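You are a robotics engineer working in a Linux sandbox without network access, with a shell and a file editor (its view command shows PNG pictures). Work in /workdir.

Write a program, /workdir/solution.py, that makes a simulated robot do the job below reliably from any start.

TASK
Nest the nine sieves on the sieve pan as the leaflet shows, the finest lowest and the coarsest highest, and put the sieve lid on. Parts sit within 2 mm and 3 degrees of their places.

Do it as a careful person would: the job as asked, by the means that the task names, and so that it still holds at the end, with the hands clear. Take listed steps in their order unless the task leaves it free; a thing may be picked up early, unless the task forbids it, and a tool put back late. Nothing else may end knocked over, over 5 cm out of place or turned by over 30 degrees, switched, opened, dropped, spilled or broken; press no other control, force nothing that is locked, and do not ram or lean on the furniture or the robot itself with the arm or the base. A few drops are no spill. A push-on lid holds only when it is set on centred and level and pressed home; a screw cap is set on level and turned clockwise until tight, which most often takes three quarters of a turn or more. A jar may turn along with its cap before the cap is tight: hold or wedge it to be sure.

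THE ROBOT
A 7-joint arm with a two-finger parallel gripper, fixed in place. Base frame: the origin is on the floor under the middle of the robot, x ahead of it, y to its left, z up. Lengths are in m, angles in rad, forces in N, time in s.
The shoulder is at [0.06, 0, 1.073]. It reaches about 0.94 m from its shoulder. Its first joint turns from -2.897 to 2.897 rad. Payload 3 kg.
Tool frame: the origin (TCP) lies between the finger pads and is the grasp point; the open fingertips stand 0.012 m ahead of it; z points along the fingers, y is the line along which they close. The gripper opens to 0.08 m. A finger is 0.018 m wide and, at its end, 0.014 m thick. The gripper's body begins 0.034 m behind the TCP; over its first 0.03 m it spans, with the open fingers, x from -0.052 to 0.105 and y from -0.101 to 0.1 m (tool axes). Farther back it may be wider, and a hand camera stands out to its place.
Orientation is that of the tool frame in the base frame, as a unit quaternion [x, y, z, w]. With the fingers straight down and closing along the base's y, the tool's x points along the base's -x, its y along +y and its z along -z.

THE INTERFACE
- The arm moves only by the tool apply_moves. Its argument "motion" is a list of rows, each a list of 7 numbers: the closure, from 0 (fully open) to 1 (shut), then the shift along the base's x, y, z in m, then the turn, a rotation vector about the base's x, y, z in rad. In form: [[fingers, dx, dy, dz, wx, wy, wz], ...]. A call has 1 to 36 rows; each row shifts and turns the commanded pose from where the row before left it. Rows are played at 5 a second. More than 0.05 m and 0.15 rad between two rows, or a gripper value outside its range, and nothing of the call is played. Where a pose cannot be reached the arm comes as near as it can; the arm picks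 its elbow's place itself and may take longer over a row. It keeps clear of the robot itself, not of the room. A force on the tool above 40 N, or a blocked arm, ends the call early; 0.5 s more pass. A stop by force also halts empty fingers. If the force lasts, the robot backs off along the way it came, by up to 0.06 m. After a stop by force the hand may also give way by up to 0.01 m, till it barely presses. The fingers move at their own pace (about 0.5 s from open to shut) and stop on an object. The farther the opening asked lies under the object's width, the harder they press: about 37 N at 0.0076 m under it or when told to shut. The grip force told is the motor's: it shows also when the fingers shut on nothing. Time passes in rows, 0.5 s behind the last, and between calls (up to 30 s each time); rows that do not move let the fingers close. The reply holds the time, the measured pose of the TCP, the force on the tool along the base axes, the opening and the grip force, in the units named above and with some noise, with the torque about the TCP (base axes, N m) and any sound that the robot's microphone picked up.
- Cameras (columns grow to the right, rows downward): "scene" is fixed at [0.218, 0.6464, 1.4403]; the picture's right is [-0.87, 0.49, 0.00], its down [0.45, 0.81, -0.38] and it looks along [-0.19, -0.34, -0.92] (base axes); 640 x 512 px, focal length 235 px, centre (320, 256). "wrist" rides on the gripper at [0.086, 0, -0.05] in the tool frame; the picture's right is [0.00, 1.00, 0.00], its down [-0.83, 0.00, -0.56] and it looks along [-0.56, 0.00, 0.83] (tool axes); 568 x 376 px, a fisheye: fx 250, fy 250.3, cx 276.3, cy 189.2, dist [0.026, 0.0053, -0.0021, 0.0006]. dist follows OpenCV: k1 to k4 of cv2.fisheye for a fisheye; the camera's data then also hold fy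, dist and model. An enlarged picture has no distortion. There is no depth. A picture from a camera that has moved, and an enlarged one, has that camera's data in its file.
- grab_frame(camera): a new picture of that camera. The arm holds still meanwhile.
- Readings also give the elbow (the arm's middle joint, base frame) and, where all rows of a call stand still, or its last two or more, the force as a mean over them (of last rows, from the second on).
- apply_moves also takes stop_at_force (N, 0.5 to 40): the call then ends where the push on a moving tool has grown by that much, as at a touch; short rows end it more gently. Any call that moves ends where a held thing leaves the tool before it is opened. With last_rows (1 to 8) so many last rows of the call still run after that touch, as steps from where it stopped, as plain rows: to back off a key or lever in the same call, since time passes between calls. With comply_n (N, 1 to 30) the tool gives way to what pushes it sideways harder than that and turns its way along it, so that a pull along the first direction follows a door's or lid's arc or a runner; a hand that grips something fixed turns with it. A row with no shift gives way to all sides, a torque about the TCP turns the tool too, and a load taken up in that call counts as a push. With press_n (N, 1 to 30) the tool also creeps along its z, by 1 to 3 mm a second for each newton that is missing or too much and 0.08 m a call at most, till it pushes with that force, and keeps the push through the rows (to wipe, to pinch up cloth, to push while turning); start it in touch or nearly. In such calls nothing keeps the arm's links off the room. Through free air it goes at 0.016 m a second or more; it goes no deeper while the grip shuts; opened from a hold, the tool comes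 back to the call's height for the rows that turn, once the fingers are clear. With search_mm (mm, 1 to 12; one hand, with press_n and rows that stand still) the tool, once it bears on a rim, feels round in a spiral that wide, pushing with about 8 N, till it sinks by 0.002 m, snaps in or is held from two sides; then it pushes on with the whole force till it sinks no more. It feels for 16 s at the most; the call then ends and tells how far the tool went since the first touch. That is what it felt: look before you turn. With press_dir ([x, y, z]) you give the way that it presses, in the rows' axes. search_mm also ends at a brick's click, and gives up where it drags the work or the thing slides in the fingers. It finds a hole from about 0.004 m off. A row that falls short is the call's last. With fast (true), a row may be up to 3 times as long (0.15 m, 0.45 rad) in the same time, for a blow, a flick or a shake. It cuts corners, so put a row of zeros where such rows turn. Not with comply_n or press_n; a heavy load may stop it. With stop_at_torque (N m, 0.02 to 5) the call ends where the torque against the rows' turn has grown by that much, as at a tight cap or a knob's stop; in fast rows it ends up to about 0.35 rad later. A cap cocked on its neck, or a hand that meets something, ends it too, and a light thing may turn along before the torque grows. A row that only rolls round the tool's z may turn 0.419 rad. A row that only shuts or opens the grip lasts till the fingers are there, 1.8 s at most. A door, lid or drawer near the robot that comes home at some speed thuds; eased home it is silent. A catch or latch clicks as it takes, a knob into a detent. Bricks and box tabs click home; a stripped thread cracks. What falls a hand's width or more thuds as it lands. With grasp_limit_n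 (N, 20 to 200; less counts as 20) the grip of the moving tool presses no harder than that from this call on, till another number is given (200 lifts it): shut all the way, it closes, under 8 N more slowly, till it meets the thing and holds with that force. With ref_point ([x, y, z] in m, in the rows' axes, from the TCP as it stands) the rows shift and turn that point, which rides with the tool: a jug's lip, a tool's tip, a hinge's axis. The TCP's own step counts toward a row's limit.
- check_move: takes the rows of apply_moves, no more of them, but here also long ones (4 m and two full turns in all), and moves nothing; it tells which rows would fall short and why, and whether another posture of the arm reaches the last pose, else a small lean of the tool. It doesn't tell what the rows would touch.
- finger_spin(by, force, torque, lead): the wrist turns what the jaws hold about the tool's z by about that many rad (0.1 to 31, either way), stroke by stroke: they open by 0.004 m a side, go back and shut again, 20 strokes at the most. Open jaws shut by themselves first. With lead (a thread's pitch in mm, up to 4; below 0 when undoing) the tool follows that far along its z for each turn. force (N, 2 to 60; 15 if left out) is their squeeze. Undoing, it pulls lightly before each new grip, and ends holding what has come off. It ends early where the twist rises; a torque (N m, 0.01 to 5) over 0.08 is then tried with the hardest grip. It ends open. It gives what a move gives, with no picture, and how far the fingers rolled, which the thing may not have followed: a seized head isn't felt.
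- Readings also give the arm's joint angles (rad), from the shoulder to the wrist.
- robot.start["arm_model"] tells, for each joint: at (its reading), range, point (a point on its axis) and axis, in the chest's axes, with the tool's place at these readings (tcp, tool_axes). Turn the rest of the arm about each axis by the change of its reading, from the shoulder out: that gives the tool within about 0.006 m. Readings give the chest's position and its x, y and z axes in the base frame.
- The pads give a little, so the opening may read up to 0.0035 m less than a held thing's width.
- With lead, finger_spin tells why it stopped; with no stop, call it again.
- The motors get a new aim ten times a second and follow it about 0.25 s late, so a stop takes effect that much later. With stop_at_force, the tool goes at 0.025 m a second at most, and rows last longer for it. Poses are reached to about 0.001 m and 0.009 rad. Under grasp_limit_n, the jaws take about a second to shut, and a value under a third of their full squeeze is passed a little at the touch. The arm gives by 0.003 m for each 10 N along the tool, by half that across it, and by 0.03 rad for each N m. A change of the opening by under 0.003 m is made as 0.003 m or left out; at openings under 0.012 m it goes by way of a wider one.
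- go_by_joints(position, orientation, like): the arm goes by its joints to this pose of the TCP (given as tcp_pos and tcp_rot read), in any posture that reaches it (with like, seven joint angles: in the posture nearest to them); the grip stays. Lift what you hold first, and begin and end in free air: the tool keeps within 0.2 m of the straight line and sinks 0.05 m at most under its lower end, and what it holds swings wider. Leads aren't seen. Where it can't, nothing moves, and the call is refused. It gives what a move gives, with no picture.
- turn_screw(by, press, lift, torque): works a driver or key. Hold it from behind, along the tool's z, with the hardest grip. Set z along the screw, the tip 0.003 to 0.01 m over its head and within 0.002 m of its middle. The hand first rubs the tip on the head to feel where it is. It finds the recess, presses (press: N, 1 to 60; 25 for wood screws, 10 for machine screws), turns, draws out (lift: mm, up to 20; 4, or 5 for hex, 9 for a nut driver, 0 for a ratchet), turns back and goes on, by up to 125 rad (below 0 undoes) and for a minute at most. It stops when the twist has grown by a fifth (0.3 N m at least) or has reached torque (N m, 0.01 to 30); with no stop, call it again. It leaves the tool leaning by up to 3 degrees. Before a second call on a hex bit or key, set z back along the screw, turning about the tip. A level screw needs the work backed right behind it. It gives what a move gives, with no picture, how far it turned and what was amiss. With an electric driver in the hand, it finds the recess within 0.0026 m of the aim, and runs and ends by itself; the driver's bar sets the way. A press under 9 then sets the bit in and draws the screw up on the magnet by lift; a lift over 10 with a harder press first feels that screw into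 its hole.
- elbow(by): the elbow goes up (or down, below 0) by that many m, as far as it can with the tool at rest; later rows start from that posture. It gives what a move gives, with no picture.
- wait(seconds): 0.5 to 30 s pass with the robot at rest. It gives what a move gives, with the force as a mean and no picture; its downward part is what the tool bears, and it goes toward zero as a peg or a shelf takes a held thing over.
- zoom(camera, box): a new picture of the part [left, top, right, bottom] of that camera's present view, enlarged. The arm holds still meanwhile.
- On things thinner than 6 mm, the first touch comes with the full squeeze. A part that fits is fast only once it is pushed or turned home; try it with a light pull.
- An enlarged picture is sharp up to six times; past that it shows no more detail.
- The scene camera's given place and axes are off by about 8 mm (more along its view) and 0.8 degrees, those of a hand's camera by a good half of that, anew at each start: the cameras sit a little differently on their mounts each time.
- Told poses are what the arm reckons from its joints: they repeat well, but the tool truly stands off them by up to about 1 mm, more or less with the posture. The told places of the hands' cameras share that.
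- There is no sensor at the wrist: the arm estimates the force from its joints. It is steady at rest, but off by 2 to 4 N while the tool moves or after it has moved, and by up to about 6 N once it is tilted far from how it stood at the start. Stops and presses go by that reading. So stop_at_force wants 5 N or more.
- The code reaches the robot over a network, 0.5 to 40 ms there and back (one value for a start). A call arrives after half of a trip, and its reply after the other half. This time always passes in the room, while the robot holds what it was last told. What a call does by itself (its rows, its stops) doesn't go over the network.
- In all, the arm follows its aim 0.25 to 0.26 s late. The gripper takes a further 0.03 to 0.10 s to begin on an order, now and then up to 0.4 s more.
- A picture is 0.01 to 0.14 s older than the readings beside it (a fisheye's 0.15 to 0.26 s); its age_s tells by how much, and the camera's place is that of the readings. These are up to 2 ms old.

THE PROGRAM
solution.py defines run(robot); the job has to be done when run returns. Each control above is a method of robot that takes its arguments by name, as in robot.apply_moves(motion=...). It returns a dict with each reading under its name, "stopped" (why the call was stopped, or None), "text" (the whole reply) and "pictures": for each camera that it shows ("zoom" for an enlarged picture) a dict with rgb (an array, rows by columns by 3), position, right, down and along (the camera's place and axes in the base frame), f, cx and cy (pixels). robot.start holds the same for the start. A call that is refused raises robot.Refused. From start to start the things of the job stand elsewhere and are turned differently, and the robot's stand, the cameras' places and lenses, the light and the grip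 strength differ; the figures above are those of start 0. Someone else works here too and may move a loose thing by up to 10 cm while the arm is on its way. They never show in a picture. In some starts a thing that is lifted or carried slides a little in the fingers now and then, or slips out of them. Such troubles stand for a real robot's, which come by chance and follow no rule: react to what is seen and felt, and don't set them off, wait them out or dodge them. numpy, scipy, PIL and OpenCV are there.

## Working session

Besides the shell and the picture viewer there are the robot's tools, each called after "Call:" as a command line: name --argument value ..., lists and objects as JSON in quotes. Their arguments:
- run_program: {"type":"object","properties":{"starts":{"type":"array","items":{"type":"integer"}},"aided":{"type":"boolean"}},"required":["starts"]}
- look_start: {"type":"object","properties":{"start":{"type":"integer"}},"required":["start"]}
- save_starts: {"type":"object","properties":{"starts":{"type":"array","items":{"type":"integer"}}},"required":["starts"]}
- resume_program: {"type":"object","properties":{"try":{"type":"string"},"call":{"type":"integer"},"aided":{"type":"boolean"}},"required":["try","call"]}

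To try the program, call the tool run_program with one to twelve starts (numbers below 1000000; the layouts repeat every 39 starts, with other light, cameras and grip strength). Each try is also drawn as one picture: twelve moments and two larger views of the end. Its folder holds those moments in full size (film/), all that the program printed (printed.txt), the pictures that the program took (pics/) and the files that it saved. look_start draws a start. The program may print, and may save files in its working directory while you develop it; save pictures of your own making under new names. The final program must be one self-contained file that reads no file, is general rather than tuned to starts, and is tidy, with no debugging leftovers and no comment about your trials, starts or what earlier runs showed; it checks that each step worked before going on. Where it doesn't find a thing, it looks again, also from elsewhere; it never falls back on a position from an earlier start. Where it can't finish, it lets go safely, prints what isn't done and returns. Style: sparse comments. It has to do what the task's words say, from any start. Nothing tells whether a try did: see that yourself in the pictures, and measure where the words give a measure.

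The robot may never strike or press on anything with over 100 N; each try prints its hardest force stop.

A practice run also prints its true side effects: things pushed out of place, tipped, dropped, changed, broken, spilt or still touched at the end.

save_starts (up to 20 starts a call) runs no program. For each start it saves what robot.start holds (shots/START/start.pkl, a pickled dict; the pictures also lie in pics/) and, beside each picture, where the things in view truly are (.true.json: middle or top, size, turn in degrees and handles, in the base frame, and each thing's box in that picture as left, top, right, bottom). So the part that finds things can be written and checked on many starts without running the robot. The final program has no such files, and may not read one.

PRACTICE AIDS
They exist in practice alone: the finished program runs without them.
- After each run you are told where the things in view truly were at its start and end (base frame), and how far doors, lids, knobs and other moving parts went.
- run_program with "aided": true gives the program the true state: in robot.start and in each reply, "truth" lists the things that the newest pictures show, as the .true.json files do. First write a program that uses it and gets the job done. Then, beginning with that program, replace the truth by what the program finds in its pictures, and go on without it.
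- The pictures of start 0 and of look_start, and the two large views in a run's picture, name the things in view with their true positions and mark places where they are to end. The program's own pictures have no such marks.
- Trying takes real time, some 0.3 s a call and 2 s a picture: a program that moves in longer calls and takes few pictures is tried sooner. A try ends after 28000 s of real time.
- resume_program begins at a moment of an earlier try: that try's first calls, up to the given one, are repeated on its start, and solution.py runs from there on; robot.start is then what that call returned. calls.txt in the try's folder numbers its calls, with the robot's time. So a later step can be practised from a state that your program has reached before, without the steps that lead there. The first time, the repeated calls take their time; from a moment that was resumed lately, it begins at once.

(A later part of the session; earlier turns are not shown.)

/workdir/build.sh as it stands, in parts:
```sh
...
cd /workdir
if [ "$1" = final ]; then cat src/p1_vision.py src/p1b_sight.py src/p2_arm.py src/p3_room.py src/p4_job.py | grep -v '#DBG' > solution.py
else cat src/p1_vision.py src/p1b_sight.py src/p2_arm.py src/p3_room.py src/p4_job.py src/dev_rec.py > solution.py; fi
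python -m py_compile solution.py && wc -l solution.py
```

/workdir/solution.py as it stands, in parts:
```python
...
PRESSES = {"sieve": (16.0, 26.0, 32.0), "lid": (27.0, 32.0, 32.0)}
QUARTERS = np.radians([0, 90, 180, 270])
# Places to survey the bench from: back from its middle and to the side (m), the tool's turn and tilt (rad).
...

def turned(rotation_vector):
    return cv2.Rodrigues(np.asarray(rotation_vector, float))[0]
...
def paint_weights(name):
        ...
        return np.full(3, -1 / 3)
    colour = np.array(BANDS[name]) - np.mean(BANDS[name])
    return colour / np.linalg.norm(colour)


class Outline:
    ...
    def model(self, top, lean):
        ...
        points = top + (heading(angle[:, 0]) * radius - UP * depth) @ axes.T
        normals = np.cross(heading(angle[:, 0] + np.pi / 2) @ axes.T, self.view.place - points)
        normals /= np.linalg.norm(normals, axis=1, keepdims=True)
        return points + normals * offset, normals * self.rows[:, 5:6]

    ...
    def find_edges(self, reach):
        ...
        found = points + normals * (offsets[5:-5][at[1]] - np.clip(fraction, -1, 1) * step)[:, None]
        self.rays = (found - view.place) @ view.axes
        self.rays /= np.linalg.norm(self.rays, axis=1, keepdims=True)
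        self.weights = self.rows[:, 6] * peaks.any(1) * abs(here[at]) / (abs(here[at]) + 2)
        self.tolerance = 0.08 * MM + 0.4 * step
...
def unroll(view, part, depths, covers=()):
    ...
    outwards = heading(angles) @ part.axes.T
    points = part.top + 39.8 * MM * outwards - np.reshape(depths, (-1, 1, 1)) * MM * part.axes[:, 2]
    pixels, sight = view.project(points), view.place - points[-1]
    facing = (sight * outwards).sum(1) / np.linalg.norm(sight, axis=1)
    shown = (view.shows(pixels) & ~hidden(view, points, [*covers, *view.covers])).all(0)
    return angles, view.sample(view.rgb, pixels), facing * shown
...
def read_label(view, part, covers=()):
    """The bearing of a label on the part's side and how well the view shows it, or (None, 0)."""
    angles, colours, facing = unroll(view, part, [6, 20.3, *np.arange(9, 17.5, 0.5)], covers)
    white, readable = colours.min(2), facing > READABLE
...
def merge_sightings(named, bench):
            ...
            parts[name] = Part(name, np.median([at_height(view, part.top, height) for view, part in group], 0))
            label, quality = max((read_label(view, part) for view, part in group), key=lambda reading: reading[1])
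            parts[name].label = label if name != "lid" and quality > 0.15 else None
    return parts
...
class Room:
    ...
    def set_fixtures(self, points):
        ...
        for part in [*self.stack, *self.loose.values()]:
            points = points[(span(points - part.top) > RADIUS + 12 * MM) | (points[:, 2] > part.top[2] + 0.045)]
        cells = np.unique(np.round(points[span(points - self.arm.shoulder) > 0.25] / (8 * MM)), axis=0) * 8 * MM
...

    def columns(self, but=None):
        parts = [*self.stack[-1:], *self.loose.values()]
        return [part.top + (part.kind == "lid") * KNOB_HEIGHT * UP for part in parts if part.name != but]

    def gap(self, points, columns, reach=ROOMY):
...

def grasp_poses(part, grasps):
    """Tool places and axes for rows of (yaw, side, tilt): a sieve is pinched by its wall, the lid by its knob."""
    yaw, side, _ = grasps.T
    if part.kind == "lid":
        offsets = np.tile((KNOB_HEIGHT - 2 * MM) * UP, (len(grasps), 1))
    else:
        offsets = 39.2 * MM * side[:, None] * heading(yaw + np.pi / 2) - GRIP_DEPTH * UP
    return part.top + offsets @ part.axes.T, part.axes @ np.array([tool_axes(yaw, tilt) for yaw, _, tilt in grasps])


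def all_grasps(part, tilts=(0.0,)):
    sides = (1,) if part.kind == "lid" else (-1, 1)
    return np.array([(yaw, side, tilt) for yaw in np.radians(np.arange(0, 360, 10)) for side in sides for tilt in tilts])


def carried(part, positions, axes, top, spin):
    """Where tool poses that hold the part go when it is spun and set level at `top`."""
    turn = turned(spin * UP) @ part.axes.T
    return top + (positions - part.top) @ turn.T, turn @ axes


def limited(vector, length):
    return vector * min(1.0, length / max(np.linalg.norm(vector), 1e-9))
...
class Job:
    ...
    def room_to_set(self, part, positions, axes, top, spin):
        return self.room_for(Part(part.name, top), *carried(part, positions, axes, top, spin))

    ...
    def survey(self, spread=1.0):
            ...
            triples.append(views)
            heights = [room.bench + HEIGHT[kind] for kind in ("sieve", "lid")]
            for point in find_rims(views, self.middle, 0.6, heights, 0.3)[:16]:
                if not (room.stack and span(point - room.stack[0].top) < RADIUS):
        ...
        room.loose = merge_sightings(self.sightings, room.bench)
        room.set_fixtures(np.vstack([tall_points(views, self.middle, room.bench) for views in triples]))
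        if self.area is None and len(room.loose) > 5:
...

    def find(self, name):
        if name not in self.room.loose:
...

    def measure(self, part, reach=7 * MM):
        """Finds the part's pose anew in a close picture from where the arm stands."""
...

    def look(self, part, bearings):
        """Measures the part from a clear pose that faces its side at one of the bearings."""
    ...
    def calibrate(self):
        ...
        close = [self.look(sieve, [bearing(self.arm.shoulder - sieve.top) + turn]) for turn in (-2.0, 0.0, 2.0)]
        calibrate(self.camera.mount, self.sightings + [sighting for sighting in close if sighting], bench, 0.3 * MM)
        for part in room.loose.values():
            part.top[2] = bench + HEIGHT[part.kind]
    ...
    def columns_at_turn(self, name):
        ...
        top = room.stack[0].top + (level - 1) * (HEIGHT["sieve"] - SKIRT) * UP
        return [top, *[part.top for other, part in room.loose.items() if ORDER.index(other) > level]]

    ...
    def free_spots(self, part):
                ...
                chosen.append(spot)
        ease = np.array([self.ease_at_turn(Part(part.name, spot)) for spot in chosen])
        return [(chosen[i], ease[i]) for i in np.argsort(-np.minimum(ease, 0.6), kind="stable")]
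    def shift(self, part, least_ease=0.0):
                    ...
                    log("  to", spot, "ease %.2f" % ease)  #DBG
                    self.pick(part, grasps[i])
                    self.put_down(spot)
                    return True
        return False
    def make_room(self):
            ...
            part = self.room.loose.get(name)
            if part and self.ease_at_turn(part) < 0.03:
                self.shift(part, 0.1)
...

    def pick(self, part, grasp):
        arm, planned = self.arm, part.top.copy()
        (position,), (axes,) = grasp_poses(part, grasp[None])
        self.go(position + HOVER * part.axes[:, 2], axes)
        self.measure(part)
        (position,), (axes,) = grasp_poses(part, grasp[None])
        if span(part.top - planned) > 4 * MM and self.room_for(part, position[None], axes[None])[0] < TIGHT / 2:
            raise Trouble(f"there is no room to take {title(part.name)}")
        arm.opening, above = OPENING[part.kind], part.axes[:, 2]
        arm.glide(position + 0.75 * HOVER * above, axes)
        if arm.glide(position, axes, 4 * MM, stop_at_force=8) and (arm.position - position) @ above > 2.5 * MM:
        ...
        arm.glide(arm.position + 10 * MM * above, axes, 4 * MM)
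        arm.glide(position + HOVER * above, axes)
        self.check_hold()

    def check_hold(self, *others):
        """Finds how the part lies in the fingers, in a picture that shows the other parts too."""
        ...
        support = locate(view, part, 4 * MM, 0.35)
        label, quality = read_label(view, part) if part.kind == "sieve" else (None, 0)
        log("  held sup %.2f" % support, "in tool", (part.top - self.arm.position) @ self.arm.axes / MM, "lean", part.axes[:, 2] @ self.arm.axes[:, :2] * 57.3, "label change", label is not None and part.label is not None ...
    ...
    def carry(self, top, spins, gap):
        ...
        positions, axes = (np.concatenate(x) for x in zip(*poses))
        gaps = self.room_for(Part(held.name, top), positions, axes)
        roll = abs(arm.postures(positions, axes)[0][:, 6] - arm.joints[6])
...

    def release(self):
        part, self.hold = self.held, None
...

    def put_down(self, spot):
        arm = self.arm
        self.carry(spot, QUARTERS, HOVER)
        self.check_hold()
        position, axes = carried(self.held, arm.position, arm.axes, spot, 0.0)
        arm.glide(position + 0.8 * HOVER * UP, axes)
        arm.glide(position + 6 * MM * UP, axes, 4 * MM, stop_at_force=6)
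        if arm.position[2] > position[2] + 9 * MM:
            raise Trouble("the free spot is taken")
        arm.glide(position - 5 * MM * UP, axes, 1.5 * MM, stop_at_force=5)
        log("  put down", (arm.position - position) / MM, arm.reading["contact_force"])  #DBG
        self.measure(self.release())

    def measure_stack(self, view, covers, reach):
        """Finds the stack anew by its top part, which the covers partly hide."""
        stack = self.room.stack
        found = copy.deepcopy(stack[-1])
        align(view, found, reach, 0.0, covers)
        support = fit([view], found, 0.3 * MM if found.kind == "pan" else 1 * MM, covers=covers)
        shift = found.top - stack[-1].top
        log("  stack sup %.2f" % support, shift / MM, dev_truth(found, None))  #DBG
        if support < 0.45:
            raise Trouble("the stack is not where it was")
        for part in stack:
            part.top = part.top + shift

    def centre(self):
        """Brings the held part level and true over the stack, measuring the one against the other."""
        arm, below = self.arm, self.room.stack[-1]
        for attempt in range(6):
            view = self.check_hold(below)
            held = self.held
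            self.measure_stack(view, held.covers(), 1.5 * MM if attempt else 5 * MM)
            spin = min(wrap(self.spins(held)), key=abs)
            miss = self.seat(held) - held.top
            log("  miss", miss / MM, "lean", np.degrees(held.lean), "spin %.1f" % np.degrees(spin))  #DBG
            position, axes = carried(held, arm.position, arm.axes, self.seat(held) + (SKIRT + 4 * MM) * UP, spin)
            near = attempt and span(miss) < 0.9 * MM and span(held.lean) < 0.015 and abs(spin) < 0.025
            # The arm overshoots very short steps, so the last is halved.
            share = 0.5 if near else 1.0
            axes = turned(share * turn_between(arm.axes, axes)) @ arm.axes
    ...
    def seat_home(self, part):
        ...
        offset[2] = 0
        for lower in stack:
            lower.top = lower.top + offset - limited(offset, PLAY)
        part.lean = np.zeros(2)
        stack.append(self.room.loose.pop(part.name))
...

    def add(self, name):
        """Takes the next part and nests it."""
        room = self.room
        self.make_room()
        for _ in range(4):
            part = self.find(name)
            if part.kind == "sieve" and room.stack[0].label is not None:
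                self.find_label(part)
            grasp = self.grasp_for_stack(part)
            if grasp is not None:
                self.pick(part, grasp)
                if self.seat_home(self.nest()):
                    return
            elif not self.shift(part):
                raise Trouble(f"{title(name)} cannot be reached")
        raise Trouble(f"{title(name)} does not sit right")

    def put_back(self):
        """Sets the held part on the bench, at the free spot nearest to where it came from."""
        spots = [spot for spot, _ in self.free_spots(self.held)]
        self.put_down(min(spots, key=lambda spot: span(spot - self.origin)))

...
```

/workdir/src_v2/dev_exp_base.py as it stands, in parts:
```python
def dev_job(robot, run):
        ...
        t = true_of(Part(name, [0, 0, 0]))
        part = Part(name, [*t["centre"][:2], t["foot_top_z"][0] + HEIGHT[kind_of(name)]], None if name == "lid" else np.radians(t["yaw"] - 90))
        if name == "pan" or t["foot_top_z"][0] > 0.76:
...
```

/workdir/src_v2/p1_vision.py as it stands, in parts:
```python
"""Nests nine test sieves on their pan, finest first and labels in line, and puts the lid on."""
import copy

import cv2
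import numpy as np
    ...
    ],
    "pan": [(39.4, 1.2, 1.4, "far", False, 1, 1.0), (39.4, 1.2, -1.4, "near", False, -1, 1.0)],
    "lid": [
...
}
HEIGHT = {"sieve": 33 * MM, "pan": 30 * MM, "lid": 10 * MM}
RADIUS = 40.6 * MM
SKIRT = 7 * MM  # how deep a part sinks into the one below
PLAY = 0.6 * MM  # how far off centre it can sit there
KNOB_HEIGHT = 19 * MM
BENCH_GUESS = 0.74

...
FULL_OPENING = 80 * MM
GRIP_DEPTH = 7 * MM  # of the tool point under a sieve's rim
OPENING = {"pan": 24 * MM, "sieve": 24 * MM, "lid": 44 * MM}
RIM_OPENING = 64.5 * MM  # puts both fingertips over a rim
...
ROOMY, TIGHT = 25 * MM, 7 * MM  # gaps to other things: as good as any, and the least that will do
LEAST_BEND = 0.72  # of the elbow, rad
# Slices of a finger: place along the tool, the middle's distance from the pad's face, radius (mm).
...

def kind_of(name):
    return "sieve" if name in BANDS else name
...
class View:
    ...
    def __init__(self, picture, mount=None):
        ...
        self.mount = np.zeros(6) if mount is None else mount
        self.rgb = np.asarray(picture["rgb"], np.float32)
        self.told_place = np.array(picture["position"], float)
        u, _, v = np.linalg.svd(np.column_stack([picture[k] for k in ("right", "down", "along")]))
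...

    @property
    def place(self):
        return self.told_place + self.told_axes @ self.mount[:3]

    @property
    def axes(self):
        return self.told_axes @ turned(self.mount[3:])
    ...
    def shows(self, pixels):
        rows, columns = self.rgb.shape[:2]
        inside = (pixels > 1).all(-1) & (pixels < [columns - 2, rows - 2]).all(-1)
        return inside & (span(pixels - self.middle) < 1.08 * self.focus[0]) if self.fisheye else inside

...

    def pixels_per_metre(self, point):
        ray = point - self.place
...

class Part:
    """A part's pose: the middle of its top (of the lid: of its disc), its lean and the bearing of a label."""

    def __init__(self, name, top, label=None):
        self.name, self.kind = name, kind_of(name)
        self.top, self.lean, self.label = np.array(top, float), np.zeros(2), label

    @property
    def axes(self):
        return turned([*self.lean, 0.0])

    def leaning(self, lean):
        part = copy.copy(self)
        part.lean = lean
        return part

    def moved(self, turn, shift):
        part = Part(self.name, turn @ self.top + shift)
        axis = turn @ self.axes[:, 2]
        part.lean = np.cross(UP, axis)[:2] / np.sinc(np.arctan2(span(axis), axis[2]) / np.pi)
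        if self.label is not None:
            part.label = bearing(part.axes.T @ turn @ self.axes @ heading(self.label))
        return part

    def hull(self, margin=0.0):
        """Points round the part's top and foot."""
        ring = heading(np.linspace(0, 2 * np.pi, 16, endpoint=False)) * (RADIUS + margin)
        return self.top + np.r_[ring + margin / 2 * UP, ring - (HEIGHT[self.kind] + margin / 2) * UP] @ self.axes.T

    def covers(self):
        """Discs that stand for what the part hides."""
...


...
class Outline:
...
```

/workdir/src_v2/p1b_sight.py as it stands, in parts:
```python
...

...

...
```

```bash
cd /workdir && grep -B22 -A3 "cannot be brought" runs/018*/log.txt | cut -d- -f2- | cut -c1-170; grep -B8 -A4 "no clear way" runs/018*/log.txt | cut -c1-190
```

```text
  plan lid options 31 gap 25 140.0 1.0
  measure lid sup 0.94 moved [-0.09  0.13 -0.32] lean [0.17 0.6 ] label False | true 740-769 tilt 0 err [ 0.2 -0.4]
  grip 0.0204 44.1 miss [-0.81 -0.63 -0.18]
  held sup 0.75 in tool [ 0.62 -0.03 16.28] lean [-0.27 -0.24] label change False | true 790-819 tilt 0 err [ 0.4 -0. ]
  held sup 0.68 in tool [ 0.55 -0.05 16.32] lean [-0.18 -0.16] label change False | true 1032-1062 tilt 0 err [-0.   0.4]
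  stack sup 0.93 [-0.06  0.18 -0.22] | true 971-1004 tilt 0 err [-0.6 -0.2]
  miss [ -1.35   1.21 -35.45] lean [0.06 0.06] spin 0.0
  held sup 0.69 in tool [ 0.58 -0.03 16.3 ] lean [-0.22 -0.23] label change False | true 1008-1037 tilt 0 err [0.1 0.5]
  stack sup 0.93 [0.1  0.23 0.28] | true 971-1004 tilt 0 err [-0.5  0. ]
  miss [  1.63  -0.66 -10.68] lean [0.1  0.02] spin 0.0
  held sup 0.69 in tool [ 0.88  0.05 16.06] lean [5.32 0.31] label change False | true 1008-1037 tilt 0 err [ 0.5 -0.1]
  stack sup 0.92 [ 0.2  -0.12 -0.05] | true 971-1004 tilt 0 err [-0.3 -0.1]
  miss [ -0.55  -0.15 -10.58] lean [1.58 5.4 ] spin 0.0
  held sup 0.67 in tool [ 0.57 -0.08 16.29] lean [-0.2  -0.06] label change False | true 1004-1042 tilt 5 err [1.4 0.3]
  stack sup 0.95 [-0.22  0.09 -0.17] | true 971-1004 tilt 0 err [-0.5 -0. ]
  miss [  0.35  -0.48 -11.15] lean [-1.35 -5.48] spin 0.0
  held sup 0.67 in tool [ 0.81  0.08 16.11] lean [5.35 0.26] label change False | true 1008-1038 tilt 0 err [ 0.6 -0.6]
  stack sup 0.92 [-0.11 -0.09  0.22] | true 971-1004 tilt 0 err [-0.6 -0.1]
  miss [  0.08   0.31 -11.29] lean [1.07 5.36] spin 0.0
  held sup 0.69 in tool [ 0.55 -0.09 16.29] lean [-0.15  0.05] label change False | true 1004-1042 tilt 5 err [ 1.  -0.2]
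  stack sup 0.95 [ 0.31 -0.   -0.04] | true 971-1004 tilt 0 err [-0.3 -0.1]
  miss [ -0.02  -0.05 -11.08] lean [-1.35 -5.45] spin 0.0
runs/018_start2/log.txt:TROUBLE the lid cannot be brought over the stack call 530 at [0.35 0.58 1.04]
STEP lid t 530.2 call 531
  held sup 0.75 in tool [ 0.55 -0.08 16.32] lean [-0.17 -0.09] label change False | true 790-819 tilt 0 err [1.  0.3]
  put down [0.37 0.44 0.28] [-0.5, -0.5, 0.3]
runs/018_start1/log.txt-STEP red t 407.2 call 434
runs/018_start1/log.txt-  measure red sup 0.96 moved [-0.14  0.46  0.14] lean [ 0.05 -0.01] label -120.1 q 0.49 | true 740-773 tilt 0 err [ 0.2 -0.1] lab -0.1
runs/018_start1/log.txt-  plan red options 0 gap 0 0.0 -1.0
runs/018_start1/log.txt-  shift red gap 14 [90.  57.3 20. ]
runs/018_start1/log.txt-  to [0.61 0.21 0.77] ease 0.88
runs/018_start1/log.txt-  measure red sup 0.95 moved [-0.03 -0.26  0.03] lean [0.05 0.02] label -120.1 q 0.54 | true 740-773 tilt 0 err [ 0.2 -0.4] lab -0.1
runs/018_start1/log.txt-  grip 0.0032 23.4 miss [-0.11  0.76  0.13]
runs/018_start1/log.txt-  held sup 0.94 in tool [ -3.36 -38.75  -6.38] lean [-19.84  -0.79] label change 1.2 q 0.77 | true 789-824 tilt 1 err [0.5 0.1] lab -0.6
runs/018_start1/log.txt:TROUBLE there is no clear way for the arm call 449 at [0.36 0.32 0.82]
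runs/018_start1/log.txt-STEP red t 435.5 call 450
runs/018_start1/log.txt-  held sup 0.95 in tool [ -3.35 -38.81  -6.11] lean [-20.04  -1.07] label change 0.1 q 0.77 | true 789-823 tilt 0 err [0.1 0.5] lab -0.5
runs/018_start1/log.txt-  put down [-0.62  0.13  0.22] [-0.8, -1.0, 1.3]
runs/018_start1/log.txt-  measure red sup 1.00 moved [ 0.11 -0.57 -0.23] lean [-0.04  0.07] label -119.0 q 0.55 | true 740-773 tilt 0 err [ 0.7 -0.5] lab 0.0
```

```bash
cd /workdir && python - <<'E'
import re
def sub(path, old, new, count=1):
    s=open(path).read()
    assert s.count(old)>=1, (path, old)
    assert count!=1 or s.count(old)==1, (path, old, s.count(old))
    open(path,'w').write(s.replace(old,new))
p1,p1b,p2,p3,p4=[f'src/{n}.py' for n in ('p1_vision','p1b_sight','p2_arm','p3_room','p4_job')]

# views keep 8-bit pictures
sub(p1,'''        self.rgb = np.asarray(picture["rgb"], np.float32)
''','''        self.size = np.array(picture["rgb"].shape[1::-1])
''')
sub(p1,'''    @property
    def place(self):''','''    @property
    def rgb(self):
        return self.picture["rgb"].astype(np.float32)

    @property
    def place(self):''')
sub(p1,'''        rows, columns = self.rgb.shape[:2]
        inside = (pixels > 1).all(-1) & (pixels < [columns - 2, rows - 2]).all(-1)
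''','''        inside = ((pixels > 1) & (pixels < self.size - 2)).all(-1)
''')
sub(p2,'expected.rgb.shape[1::-1]','expected.size')
sub(p1,'''        colours = np.mean([view.sample(view.rgb, view.project(lines + k * 0.6 * MM * along[:, None])) for k in (-1, 0, 1)], 0)
''','''        colours = view.colours(np.vstack([lines + k * 0.6 * MM * along[:, None] for k in (-1, 0, 1)]))
        colours = colours.reshape(3, *lines.shape).mean(0)
''')
sub(p1,'''    def pixels_per_metre(self, point):''','''    def colours(self, points):
        return self.sample(self.rgb, self.project(points))

    def pixels_per_metre(self, point):''')
sub(p1,'GRIP_DEPTH = 7 * MM','GRIP_DEPTH = 5.5 * MM')
sub(p1,'''KNOB_HEIGHT = 19 * MM
''','''PITCH = HEIGHT["sieve"] - SKIRT
KNOB_HEIGHT = 19 * MM
''')

# routes
sub(p3,'''    def clearance(self, joints, opening, columns, finger_columns=None, load=None):''','''    def clearance(self, joints, opening, columns, finger_columns=None, load=None, floor=0.0):''')
sub(p3,'hand[..., 2] - self.bench]','hand[..., 2] - self.bench - floor]')
sub(p3,'''    def route(self, goal, load=None, but=None):''','''    def route(self, goal, load=None):''')
sub(p3,'''            over = [self.posture_over(place, yaw, height) for place, yaw in zip(places, yaw_of(axes))]''','''            over = [self.posture_over(place, frame, height) for place, frame in zip(places, axes)]''')
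sub(p3,'''        opening, columns = arm.reading["gripper_width"], self.columns(but)
        wanted = min(20 * MM, *self.clearance(ends, opening, columns, load=load)) - 3 * MM
''','''        clearance = partial(self.clearance, opening=arm.reading["gripper_width"], columns=self.columns(), load=load, floor=LOW_THINGS)
        wanted = min(20 * MM, *clearance(ends)) - 3 * MM
''')
sub(p3,'''            gaps = self.clearance(path, opening, columns, load=load)
''','''            gaps = clearance(path)
''')
sub(p3,'''    def posture_over(self, place, yaw, height):
        """A posture at that height over the place, or as near to it as the arm reaches."""
        back = np.arange(0, 0.3, 0.02)[:, None] * heading(bearing(self.arm.shoulder - place))
        joints, reached = self.arm.postures([*place[:2], height] + back, [tool_axes(yaw)] * len(back))
''','''    def posture_over(self, place, axes, height):
        """A posture at that height over the tool's pose, else an upright one as near to it as the arm reaches."""
        back = np.r_[0, 0:0.3:0.02][:, None] * heading(bearing(self.arm.shoulder - place))
        frames = [axes] + [tool_axes(yaw_of(axes))] * (len(back) - 1)
        joints, reached = self.arm.postures([*place[:2], height] + back, frames)
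''')
sub(p1,'import copy\n','import copy\nfrom functools import partial\n')
sub(p1,'LEAST_BEND =','LOW_THINGS = 28 * MM  # height up to which things on the bench may go unnoticed\nLEAST_BEND =')

# reach
sub(p4,'top = [part.top] if part.kind == "sieve" else []','top = [part.top - 4 * MM * UP] if part.kind == "sieve" else []')
sub(p4,'[0, -10, 10, -20, 20, -28, 28, -36, 36]','[0, -10, 10, -20, 20, -28, 28, -32, 32, -36, 36]')
sub(p4,'(level - 1) * (HEIGHT["sieve"] - SKIRT) * UP','(level - 1) * PITCH * UP')

# drift
sub(p4,'''        part.lean = np.zeros(2)
        stack.append(self.room.loose.pop(part.name))
        return True
''','''        stack.append(self.room.loose.pop(part.name).leaning(np.zeros(2)))
        if part.kind == "sieve":
            self.leans.append(part.lean)
        if len(stack) > 4:
            self.sight_down_stack()
        return True

    def sight_down_stack(self):
        """Finds where the stack's foot is, so that the next part can make up for any drift of its top."""
        pan, lowest, *upper = self.room.stack
        found, covers = copy.copy(lowest), [disc for part in upper for disc in part.covers()]
        view = self.picture(found.hull(6 * MM))
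        align(view, found, 2 * MM, 0.0, covers)
        support = fit([view], found, 0.01 * MM, covers=covers)
        # Seated sieves are level, so the lean that they seem to have is the camera's.
        under_top = found.top + len(upper) * PITCH * turned([*np.median(self.leans, 0), 0.0])[:, 2]
        log("  SIGHT sup %.2f" % support, "rows", len(Outline(view, found, covers).rows), "chain", (upper[-1].top - lowest.top)[:2] / MM, "raw", (upper[-1].top - found.top)[:2] / MM, "drift", (upper[-1].top - under_top)[:2] / MM, "lean", np.median(self.leans, 0) * 1000, dev_drift(upper[-1], lowest))  #DBG
        if support > 0.5:
            for part in (pan, lowest):
                part.top = np.r_[under_top[:2], part.top[2]]
''')
sub(p4,'''        self.sightings, self.calibrated = [], False
''','''        self.sightings, self.calibrated = [], False
        self.leans = []
''')
open('src/dev_rec.py','a').write('''

def dev_drift(top, foot):
    a, b = true_of(top), true_of(foot)
    return "TRUE %s" % (np.subtract(a["centre"], b["centre"])[:2] * 1000).round() if a and b else ""
''')
E
./build.sh
```

```text
1483 solution.py
```

```bash
cd /workdir && cat > tmp/ed.py <<'E'
def sub(path, old, new, count=1):
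    s=open(path).read()
    assert s.count(old)>=1, (path, old)
    assert count!=1 or s.count(old)==1, (path, old, s.count(old))
    open(path,'w').write(s.replace(old,new))
def between(path, first, last, new):
    """Replace from the text `first` up to (not including) the text `last`."""
    s=open(path).read()
    assert s.count(first)==1, (first, s.count(first))
    a=s.index(first); b=s.index(last,a+1) if last else len(s)
    open(path,'w').write(s[:a]+new+s[b:])
p1,p1b,p2,p3,p4=[f'/workdir/src/{n}.py' for n in ('p1_vision','p1b_sight','p2_arm','p3_room','p4_job')]
E
cd tmp && python - <<'E'
from ed import *
sub(p1,'''    "pan": [(39.4''','''    "upturned": [
        (39.8, 10.0, 0.0, "facing", True, -1, 1.0),
        (39.8, 29.5, 0.0, "near", True, 1, 1.0),
        *[(39.85, depth, 0.0, "sides", True, 1, 1.5) for depth in (19.0, 21.0, 23.0, 25.0, 27.0)],
        (35.0, 0.0, 0.0, "near", False, -1, 1.0),
    ],
    "pan": [(39.4''')
sub(p1,'HEIGHT = {"sieve": 33 * MM, ','HEIGHT = {"sieve": 33 * MM, "upturned": 33 * MM, ')
sub(p1,'RADIUS = 40.6 * MM\n','BAND_DEPTH = {"sieve": 13.25 * MM, "upturned": 19.75 * MM}  # of the paint\'s middle under the top\nRADIUS = 40.6 * MM\n')
sub(p1,'"lid": 44 * MM}','"upturned": FULL_OPENING, "lid": 44 * MM}')
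between(p1,'class Part:','    def hull(','''class Part:
    """A part's pose: the middle of its top (of the lid: of its disc), its lean and the bearing of a label."""

    def __init__(self, name, top):
        self.name, self.kind = name, kind_of(name)
        self.top, self.lean, self.label = np.array(top, float), np.zeros(2), None

    @property
    def axes(self):
        return turned([*self.lean, 0.0])

    @property
    def middle(self):
        return self.top - HEIGHT[self.kind] / 2 * self.axes[:, 2]

    @property
    def crown(self):
        """The top of an upright column that holds the part."""
        return np.r_[self.middle[:2], self.hull()[:, 2].max() + (self.kind == "lid") * KNOB_HEIGHT]

    @property
    def on_side(self):
        return span(self.lean) > 1.0

    def but(self, **changes):
        part = copy.copy(self)
        vars(part).update(changes)
        return part

    def level_at(self, top):
        return self.but(top=np.array(top, float), lean=np.zeros(2))

    def other_way_up(self):
        """The sieve as it would lie with its paint in the same place."""
        kind = "upturned" if self.kind == "sieve" else "sieve"
        return self.but(kind=kind, top=self.top + (BAND_DEPTH[kind] - BAND_DEPTH[self.kind]) * self.axes[:, 2], label=None)

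    def moved(self, turn, shift):
        part = self.but(top=turn @ self.top + shift, lean=lean_of(turn @ self.axes[:, 2]))
        if self.label is not None:
            part.label = bearing(part.axes.T @ turn @ self.axes @ heading(self.label))
        return part

''')
sub(p1,'''def kind_of(name):''','''def lean_of(axis):
    """The level rotation vector that tips the vertical to that axis."""
    return np.cross(UP, axis)[:2] / np.sinc(np.arctan2(span(axis), axis[2]) / np.pi)


def kind_of(name):''')
sub(p1,'part.leaning(part.lean + size * heading(way)[:2])','part.but(lean=part.lean + size * heading(way)[:2])')
sub(p1,'''        towards = view.place - part.top
        angles = (np''','''        towards = (view.place - part.top) @ part.axes
        angles = (np''')
sub(p1,'[(part.top - 1.5 * MM * UP, 41.1 * MM)])','[(part.top - 1.5 * MM * UP, 41.1 * MM)])')
sub(p1,'''    return view.place + (point''' if False else '''    part.top, part.lean = best.top, best.lean
    return most
''','''    part.top, part.lean = best.top, best.lean
    return most


def refind(view, part, reach, bench, bench_spread):
    """A loose part's likeliest pose and that fit's support: flat on the bench, else tipped or the other way up."""
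    best = part.level_at([*part.top[:2], bench + HEIGHT[part.kind]])
    align(view, best, reach, bench_spread)
    most = fit([view], best, bench_spread)
    trials = [part.but(), part.other_way_up()] if part.name in BANDS else [part.but()]
    for trial in trials if most < 0.75 and part.kind != "pan" else []:
        support = locate(view, trial, reach, 0.35)
        if support > most + 0.08:
            best, most = trial, support
    return best, most
''')
sub(p1b,'''    return view.place + (point - view.place) * (height - view.place[2]) / (point[2] - view.place[2])''','''    return view.place + (point - view.place) * (height - view.place[2]) / (point[..., 2:] - view.place[2])''')
between(p1b,'def colour_mismatch','def read_label','''def colour_mismatch(colour, name):
    seen, expected = np.log(colour + 0.1), np.log(np.add(BANDS.get(name, METAL), 0.1))
    tint, expected_tint = seen - seen.mean(-1, keepdims=True), expected - expected.mean()
    strength = np.clip(tint @ expected_tint / max(expected_tint @ expected_tint, 1e-6), 0.6, 1.6)
    shade = np.log((colour.mean(-1) + 0.1) / np.exp(expected).mean())
    return np.hypot(np.linalg.norm(tint - strength[..., None] * expected_tint, axis=-1), 0.3 * shade)


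''')
open(p1b,'a').write('''

class Paint:
    """Where a view shows a sieve's colour, as a map of the bench: 1 there, -1 elsewhere, 0 where it is hidden."""

    def __init__(self, view, name, middle, bench):
        colours, shown, places = from_above(view, middle, 0.7, bench)
        colours /= np.median(colours[shown & (span(places - middle) < 0.25)], 0)
        mismatches = np.array([colour_mismatch(colours, other) for other in ORDER[:-1]])
        painted = (mismatches.argmin(0) == ORDER.index(name)) & (mismatches.min(0) < 0.25)
        self.view, self.corner = view, places[0, 0]
        self.map = np.where(painted, 1, -1).astype(np.float32) * shown

    def at(self, points, blur):
        cells = (at_height(self.view, points, self.corner[2]) - self.corner)[..., :2] / CELL
        return self.view.sample(cv2.GaussianBlur(self.map, (0, 0), blur / CELL), cells)

    def agreement(self, middles, axes, blur):
        """For bands with these middles and axes, the area in view that has the colour while its borders have not."""
        across = np.cross(axes, self.view.place - middles)
        across /= np.linalg.norm(across, axis=1, keepdims=True)
        angles = np.radians(np.arange(-75, 76, 15))[:, None]
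        outwards = np.cross(across, axes)[:, None] * np.cos(angles) + across[:, None] * np.sin(angles)
        ring = middles[:, None] + 39.8 * MM * outwards
        sight = self.view.place - ring
        facing = np.maximum((sight * outwards).sum(-1) / np.linalg.norm(sight, axis=-1), 0)
        rows = [self.at(ring + offset * MM * axes[:, None], blur) for offset in (-15, -7, 0, 7, 15)]
        return (np.tensordot([-1, 1, 1, 1, -1], rows, 1) * facing).sum(1) + 2 * -facing.sum(1)
''')
E
```

```text
(no output)
```

```bash
cd /workdir/tmp && python - <<'E'
from ed import *
between(p1b,'class Paint:',None,'''class Paint:
    """Where a view shows a sieve's colour, as a map of the bench."""

    def __init__(self, view, name, middle, bench):
        colours, shown, places = from_above(view, middle, 0.7, bench)
        colours /= np.median(colours[shown & (span(places - middle) < 0.25)], 0)
        mismatch = colour_mismatch(colours, name)
        painted = shown & (mismatch < 0.25)
        painted[painted] = mismatch[painted] <= np.min([colour_mismatch(colours[painted], other) for other in ORDER], 0)
        self.view, self.corner, self.places = view, places[0, 0].copy(), places[painted]
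        self.map = cv2.GaussianBlur(painted.astype(np.float32), (0, 0), 0.7)

    def agreement(self, middles, axes):
        """For bands with these middles and axes, how much of them shows the colour while their borders do not."""
        across = unit(np.cross(axes, self.view.place - middles))
        angles = np.radians(np.arange(-75, 76, 15))[:, None]
        outwards = np.cross(across, axes)[:, None] * np.cos(angles) + across[:, None] * np.sin(angles)
        ring = middles[:, None] + 39.8 * MM * outwards
        facing = np.maximum((unit(self.view.place - ring) * outwards).sum(-1), 0)
        score = -1.0
        for offset, sign in ((-15, -1), (-7, 1), (0, 1), (7, 1), (15, -1)):
            places = at_height(self.view, ring + offset * MM * axes[:, None], self.corner[2])
            score = score + sign * self.view.sample(self.map, (places - self.corner)[..., :2] / CELL)
        return (score * facing).mean(1)


def find_band(views, name, middle, floors):
    """A sieve that lies any way on one of the floors, found by a random search for its band of paint, or None."""
    paints, dice = [Paint(view, name, middle, floors[0]) for view in views], np.random.default_rng(0)
    poses, count = np.zeros((0, 6)), 10000
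    for paint in [paint for paint in paints if len(paint.places)]:
        tips = dice.choice([0.0, 0.0, 0.4, 0.8, np.pi / 2, np.pi / 2], (count, 1))
        axes = heading(dice.uniform(0, 2 * np.pi, count)) * np.sin(tips) + UP * np.cos(tips)
        heights = dice.choice(floors, (count, 1)) + RADIUS * np.sin(tips) + HEIGHT["sieve"] / 2 * np.cos(tips)
        middles = at_height(paint.view, dice.choice(paint.places, count), heights)
        middles -= RADIUS * unit(np.cross(np.cross(axes, unit(paint.view.place - middles) + dice.normal(0, 0.3, (count, 3))), axes))
        poses = np.r_[poses, np.c_[middles, RADIUS * axes]]
    if not len(poses):
        return None
    for spread in np.geomspace(8 * MM, 0.7 * MM, 12):
        scores = np.mean([paint.agreement(poses[:, :3], unit(poses[:, 3:])) for paint in paints], 0)
        best = poses[np.argsort(-scores)[:100]]
        poses = np.r_[best, best.repeat(20, 0) + dice.normal(0, spread, (2000, 6))]
    axis = unit(best[0, 3:]) * np.sign(best[0, 5])
    log("  band", name, "score %.2f" % scores.max(), best[0, :3] / MM, axis)  #DBG
    part = Part(name, best[0, :3] + BAND_DEPTH["sieve"] * axis).but(lean=lean_of(axis))
    return part if scores.max() > 0.1 else None
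''')
sub(p1,'''def turned(rotation_vector):''','''def unit(vector):
    return vector / np.linalg.norm(vector, axis=-1, keepdims=True)


def turned(rotation_vector):''')
sub(p1,'''        normals = np.cross(heading(angle[:, 0] + np.pi / 2) @ axes.T, self.view.place - points)
        normals /= np.linalg.norm(normals, axis=1, keepdims=True)
''','''        normals = unit(np.cross(heading(angle[:, 0] + np.pi / 2) @ axes.T, self.view.place - points))
''')
sub(p1,'''        self.rays = (found - view.place) @ view.axes
        self.rays /= np.linalg.norm(self.rays, axis=1, keepdims=True)
''','''        self.rays = unit(found - view.place) @ view.axes
''')
sub(p1,'''    colour = np.array(BANDS[name]) - np.mean(BANDS[name])
    return colour / np.linalg.norm(colour)
''','''    return unit(np.array(BANDS[name]) - np.mean(BANDS[name]))
''')
sub(p1b,'''    points = part.top + 39.8 * MM * outwards - np.reshape(depths, (-1, 1, 1)) * MM * part.axes[:, 2]
    pixels, sight = view.project(points), view.place - points[-1]
    facing = (sight * outwards).sum(1) / np.linalg.norm(sight, axis=1)
''','''    points = part.top + 39.8 * MM * outwards - np.reshape(depths, (-1, 1, 1)) * MM * part.axes[:, 2]
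    pixels, facing = view.project(points), (unit(view.place - points[-1]) * outwards).sum(1)
''')
sub(p1b,'''    angles, colours, facing = unroll(view, part, [6, 20.3''','''    if part.kind not in ("sieve", "pan"):
        return None, 0.0
    angles, colours, facing = unroll(view, part, [6, 20.3''')
sub(p1b,'label if name != "lid" and quality > 0.15 else None','label if quality > 0.15 else None')

sub(p3,'''            points = points[(span(points - part.top) > RADIUS + 12 * MM) | (points[:, 2] > part.top[2] + 0.045)]''',
'''            points = points[(span(points - part.crown) > RADIUS + 12 * MM) | (points[:, 2] > part.crown[2] + 0.045)]''')
sub(p3,'''        parts = [*self.stack[-1:], *self.loose.values()]
        return [part.top + (part.kind == "lid") * KNOB_HEIGHT * UP for part in parts if part.name != but]
''','''        return [part.crown for part in [*self.stack[-1:], *self.loose.values()] if part.name != but]
''')

between(p4,'def grasp_poses','def carried','''def grasp_poses(part, grasps):
    """Tool places and axes for rows of (yaw, side, tilt).

    A sieve is pinched by its wall, an upturned one is taken across its skirt, and the lid by its knob.
    """
    yaw, side, tilt = grasps.T
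    offsets = np.zeros((len(grasps), 3))
    if part.kind == "sieve":
        offsets += 39.2 * MM * side[:, None] * heading(yaw + np.pi / 2) - GRIP_DEPTH * UP
    elif part.kind == "upturned":
        offsets[:, 2] = 12 * MM * np.cos(tilt) + 9 * MM * abs(np.sin(tilt)) - (SKIRT - 1 * MM)
    else:
        offsets[:, 2] = KNOB_HEIGHT - 2 * MM
    return part.top + offsets @ part.axes.T, part.axes @ np.array([tool_axes(yaw, tilt) for yaw, _, tilt in grasps])


def all_grasps(part, tilts=(0.0,)):
    sides = (-1, 1) if part.kind == "sieve" else (1,)
    return np.array([(yaw, side, tilt) for yaw in YAWS for side in sides for tilt in tilts])


''')
sub(p1,'QUARTERS =','YAWS = np.radians(np.arange(0, 360, 10))\nQUARTERS =')
sub(p1,'HOVER =','TURN_TILTS = np.radians([28, -62])  # of the tool as it takes an upturned sieve, and as it lays it on its side\nHOVER =')
sub(p4,'return self.room_for(Part(part.name, top), *carried','return self.room_for(part.level_at(top), *carried')
sub(p4,'self.ease_at_turn(Part(part.name, spot))','self.ease_at_turn(part.level_at(spot))')
sub(p4,'gaps = self.room_for(Part(held.name, top), positions, axes)','gaps = self.room_for(held.level_at(top), positions, axes)')
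sub(p4,'*[part.top for other, part in room.loose.items()','*[part.crown for other, part in room.loose.items()')
sub(p4,'.leaning(np.zeros(2))','.level_at(part.top)')
sub(p4,'''        found, covers = copy.copy(lowest), [disc for part in upper for disc in part.covers()]
''','''        found = lowest.level_at([*lowest.top[:2], upper[-1].top[2] - len(upper) * PITCH])
        covers = [disc for part in upper for disc in part.covers()]
''')
between(p4,'    def measure(self','    def look(','''    def measure(self, part):
        """Finds a loose part's pose anew in a close picture from where the arm stands."""
        reach = 7 * MM
        view = self.picture(part.hull(reach + 4 * MM))
        found, support = refind(view, part, reach, self.room.bench, 0.5 * MM if self.calibrated else 3 * MM)
        label, quality = read_label(view, found)
        log("  measure", part.name, found.kind, "sup %.2f" % support, "moved", (found.top - part.top) / MM, "lean", np.degrees(found.lean), "label", label is not None and "%.1f q %.2f" % (np.degrees(label), quality), dev_truth(found, label))  #DBG
        if support < 0.5:
            raise Trouble(f"{title(part.name)} is not where it was")
        part.kind, part.top, part.lean = found.kind, found.top, found.lean * (span(found.lean) > 0.03)
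        if label is not None and (part.label is None or quality > 0.15):
            part.label = label
        return view, found

''')
sub(p4,'''        calibrate(self.camera.mount, self.sightings + [sighting for sighting in close if sighting], bench, 0.3 * MM)
''','''        close = [(view, part) for view, part in filter(None, close) if fit([view], part, 3 * MM, 0.05) > 0.5]
        calibrate(self.camera.mount, self.sightings + close, bench, 0.3 * MM)
''')
sub(p4,'read_label(view, part) if part.kind == "sieve" else (None, 0)','read_label(view, part)',2)

# survey
sub(p4,'''            heights = [room.bench + HEIGHT[kind] for kind in ("sieve", "lid")]
''','''            if room.stack:
                self.find_stack(views)
            heights = [room.bench + HEIGHT[kind] for kind in ("sieve", "lid")]
''')
sub(p4,'''        room.set_fixtures(np''','''        floors = [room.bench, room.bench + HEIGHT["sieve"], *[part.top[2] for part in room.stack[-1:]]]
        for name in [name for name in names if name in BANDS and name not in room.loose and self.calibrated]:
            fallen = find_band([views[0] for views in triples], name, self.middle, floors)
            if fallen:
                room.loose[name] = fallen
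        room.set_fixtures(np''')
sub(p4,'''    def find(self, name):''','''    def find_stack(self, views):
        """Follows the stack if the views show that it has been moved."""
        top = self.room.stack[-1]
        for point in find_rims(views, top.top, 0.16, [top.top[2]], 0.3)[:1]:
            found = top.level_at(point)
            view = self.picture(found.hull(0.02))
            align(view, found, 7 * MM)
            support = fit([view], found, 1 * MM)
            log("  find stack sup %.2f" % support, (found.top - top.top) / MM)  #DBG
            if support > 0.6 and abs(found.top[2] - top.top[2]) < 5 * MM:
                self.room.move_stack((found.top - top.top) * [1, 1, 0])

    def find(self, name):''')
sub(p3,'''    def columns(self''','''    def move_stack(self, shift):
        for part in self.stack:
            part.top = part.top + shift

    def columns(self''')
sub(p4,'''        for part in stack:
            part.top = part.top + shift
''','''        self.room.move_stack(shift)
''')
sub(p4,'''        for lower in stack:
            lower.top = lower.top + offset - limited(offset, PLAY)
''','''        self.room.move_stack(offset - limited(offset, PLAY))
''')
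sub(p4,'found = copy.deepcopy(stack[-1])','found = stack[-1].but()')

# picking
sub(p4,'''                    self.pick(part, grasps[i])
                    self.put_down(spot)
''','''                    if self.pick(part, grasps[i]):
                        self.put_down(spot)
''')
sub(p4,'if part and self.ease_at_turn(part) < 0.03:','if part and not part.on_side and self.ease_at_turn(part) < 0.03:')
between(p4,'    def pick(self','        arm.opening, above','''    def pick(self, part, grasp):
        """Takes the part, unless a close look shows that the grasp has to be planned anew."""
        arm, kind = self.arm, part.kind
        (position,), (axes,) = grasp_poses(part, grasp[None])
        self.go(position + HOVER * part.axes[:, 2], axes)
        self.measure(part)
        (position,), (axes,) = grasp_poses(part, grasp[None])
        if part.kind != kind or self.room_for(part, position[None], axes[None])[0] < TIGHT / 3:
            return False
''')
sub(p4,'''        arm.glide(position + HOVER * above, axes)
        self.check_hold()
''','''        arm.glide(position + HOVER * above, axes)
        self.check_hold()
        return True
''')
between(p4,'    def release(self','    def put_down','''    def release(self, away=UP):
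        part, self.hold = self.held, None
        self.arm.set_fingers(OPENING[part.kind])
        self.room.loose[part.name] = part
        self.arm.glide(self.arm.position + HOVER * away)
        self.arm.set_fingers(FULL_OPENING)
        return part

    def lower(self, position, axes):
        """Lowers the held part till it rests on the bench, which it should do at that pose of the tool."""
        arm = self.arm
        arm.glide(position + 0.8 * HOVER * UP, axes)
        arm.glide(position + 6 * MM * UP, axes, 4 * MM, stop_at_force=6)
        if arm.position[2] > position[2] + 9 * MM:
            raise Trouble("the free spot is taken")
        arm.glide(position - 5 * MM * UP, axes, 1.5 * MM, stop_at_force=5)
        log("  put down", (arm.position - position) / MM, arm.reading["contact_force"])  #DBG

''')
between(p4,'    def put_down','    def measure_stack','''    def put_down(self, spot):
        self.carry(spot, QUARTERS, HOVER)
        self.check_hold()
        self.lower(*carried(self.held, self.arm.position, self.arm.axes, spot, 0.0))
        self.measure(self.release())

    def lay_on_side(self, part):
        """Takes an upturned sieve and lays it on its side, if there is room to take it that way."""
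        arm, grasps = self.arm, all_grasps(part, TURN_TILTS[:1])
        gaps = self.room_for(part, *grasp_poses(part, grasps))
        log("  lay on side: gap %.0f" % (gaps.max() / MM))  #DBG
        if gaps.max() < TIGHT:
            return False
        if self.pick(part, grasps[gaps.argmax()]):
            axes = np.array([tool_axes(yaw, TURN_TILTS[1]) for yaw in YAWS])
            offsets = axes @ arm.axes.T @ (self.held.middle - arm.position)
            spots = [spot * [1, 1, 0] + (self.room.bench + RADIUS) * UP for spot, _ in self.free_spots(part)]
            gaps = np.array([self.room_for(part.level_at(spot), spot - offsets, axes) for spot in spots])
            merit = np.minimum(gaps, TIGHT) + 0.1 * MM * np.cos(YAWS - bearing(arm.shoulder - np.array(spots))[:, None])
            spot, way = np.unravel_index(merit.argmax(), merit.shape)
            log("  gap there %.0f" % (gaps[spot, way] / MM), spots[spot], np.degrees(YAWS[way]))  #DBG
            if gaps[spot, way] < TIGHT / 2:
                raise Trouble(f"there is no room to turn {title(part.name)}")
            self.go(spots[spot] - offsets[way] + HOVER * UP, axes[way])
            self.lower(spots[spot] - offsets[way], axes[way])
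            self.release(-axes[way, :, 2])
        return True

    def push_over(self, part):
        """Tips a sieve that lies on its side, towards its foot if there is room for that."""
        arm, room = self.arm, self.room
        to_foot = bearing(part.axes[:, 2]) + np.pi * (part.kind == "sieve")
        ways, yaws = (x.ravel() for x in np.meshgrid(to_foot + QUARTERS[::2], to_foot + QUARTERS))
        axes, over = np.array([tool_axes(yaw) for yaw in yaws]), part.middle * [1, 1, 0] + (room.bench + 2 * RADIUS) * UP
        starts, ends = over - 46 * MM * heading(ways), over + 20 * MM * heading(ways)
        gaps = np.minimum(*(self.room_for(part.but(kind="lid"), places, axes) for places in (starts, ends)))
        landing = room.gap(ends + 37 * MM * heading(ways) - 1.5 * RADIUS * UP, room.columns(but=part.name), 2 * RADIUS)
        best = np.argmax(np.minimum(gaps, 2 * TIGHT) + 0.2 * np.minimum(landing, RADIUS) + 2 * MM * (ways == to_foot))
        log("  push over: gap %.0f landing %.0f" % (gaps[best] / MM, landing[best] / MM), np.degrees(ways[best] - to_foot), dev_truth(part, None))  #DBG
        if gaps[best] < TIGHT / 2:
            raise Trouble(f"there is no room to right {title(part.name)}")
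        self.go(starts[best] + HOVER * UP, axes[best])
        arm.set_fingers(0.0)
        for place in (starts[best], ends[best]):
            if arm.glide(place, axes[best], 4 * MM, stop_at_force=8):
                raise Trouble(f"the fingers met something at {title(part.name)}")
        arm.glide(arm.position + HOVER * UP)
        arm.set_fingers(FULL_OPENING)

''')
between(p4,'    def add(self','    def put_back','''    def add(self, name):
        """Takes the next part and nests it; a sieve that has fallen over is first set upright."""
        self.make_room()
        for _ in range(8):
            part = self.find(name)
            if part.on_side:
                self.push_over(part)
                self.survey()
                continue
            if part.kind == "upturned" and self.lay_on_side(part):
                continue
            if part.kind == "sieve" and self.room.stack[0].label is not None:
                self.find_label(part)
            grasp = self.grasp_for_stack(part) if part.kind != "upturned" else None
            if grasp is None and not self.shift(part):
                raise Trouble(f"{title(name)} cannot be reached")
            if grasp is not None and self.pick(part, grasp) and self.seat_home(self.nest()):
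                return
        raise Trouble(f"{title(name)} does not sit right")

''')
E
cd .. && sed -i 's/part = Part(name, \[\*t\["centre"\]\[:2\], t\["foot_top_z"\]\[0\] + HEIGHT\[kind_of(name)\]\], None if name == "lid" else np.radians(t\["yaw"\] - 90))/part = Part(name, [*t["centre"][:2], t["foot_top_z"][0] + HEIGHT[kind_of(name)]]).but(label=None if name == "lid" else np.radians(t["yaw"] - 90))/' src/dev_exp_base.py && ./build.sh && python -m pyflakes solution.py 2>&1 | head
```

```text
1659 solution.py
python3.13: No module named pyflakes
```

```bash
cd /workdir && cat > tmp/t24.py <<'E'
from data import *
import time
S.log=print
G=shots('018_start7')
fr=[g for g in G if g['kind']=='grab_frame' and g['n']>358]
print([g['n'] for g in fr])
print(G[-1]['truth']['green sieve'])
for k in range(0,len(fr)-8,9):
    views=[fr[k+i]['view']() for i in (2,5,8)]
    for name in (['green','yellow','orange','red'] if k==0 else ['green']):
        t=time.time(); p=S.find_band(views,name,np.array([.5,.35,.773]),[.74,.773,.9]); print('   ',fr[k]['truth'][name+' sieve']['centre'],'%.1f s'%(time.time()-t))
E
cd tmp && python t24.py
```

```text
[362, 365, 368, 387, 390, 393, 413, 416, 419, 440, 443, 446, 464, 467, 470, 490, 493, 496, 517, 520, 523, 542, 545, 548, 568, 571, 574, 595, 598, 601, 619, 622, 625, 645, 648, 651, 671, 674, 677, 694, 697, 700, 720, 723, 726]
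{'name': 'green sieve', 'centre': [0.457, 0.629, 0.757], 'size': [0.081, 0.08, 0.033], 'yaw': -156.0, 'tilt': 180, 'foot_top_z': [0.74, 0.773]}
  band green score 0.41 [456.77 631.15 749.96] [0.03 0.06 1.  ]
    [0.457, 0.629, 0.757] 1.2 s
  band yellow score 0.11 [865.66 103.85 766.83] [ 0.65 -0.6   0.47]
    [0.466, 0.27, 0.756] 1.0 s
  band orange score 0.16 [919.36 403.23 915.18] [0.2  0.3  0.93]
    [0.213, 0.565, 0.756] 1.1 s
  band red score 0.39 [821.28 160.1  738.81] [0.43 0.02 0.9 ]
    [0.27, 0.485, 0.756] 1.1 s
  band green score 0.30 [456.21 630.42 753.  ] [0.01 0.03 1.  ]
    [0.457, 0.629, 0.757] 1.1 s
  band green score 0.39 [457.12 631.81 748.24] [0.01 0.08 1.  ]
    [0.457, 0.629, 0.757] 1.1 s
  band green score 0.41 [456.81 631.15 748.9 ] [0.02 0.07 1.  ]
    [0.457, 0.629, 0.757] 1.1 s
  band green score 0.31 [456.36 629.88 752.  ] [0.02 0.06 1.  ]
    [0.457, 0.629, 0.757] 1.1 s
```

```bash
cd /workdir && cat > tmp/t25.py <<'E'
from data import *
S.log=print
G=shots('018_start7')
fr=[g for g in G if g['kind']=='grab_frame' and g['n']>358]
views=[fr[i]['view']() for i in (2,5,8)]
ims=[]
mid=np.array([.5,.35,.773])
for v in views:
    c,sh,pl=S.from_above(v,mid,0.7,.74); ims.append((c*sh[...,None]).astype(np.uint8)[::-1])
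for v in views:
    m=np.zeros((701,701,3))
    for name in S.BANDS:
        m+=S.Paint(v,name,mid,.74).map[...,None]*np.array(S.BANDS[name])*280
    ims.append(np.clip(m,0,255).astype(np.uint8)[::-1])
save('a.png',ims,3)
E
cd tmp && python t25.py
```

```text
(no output)
```

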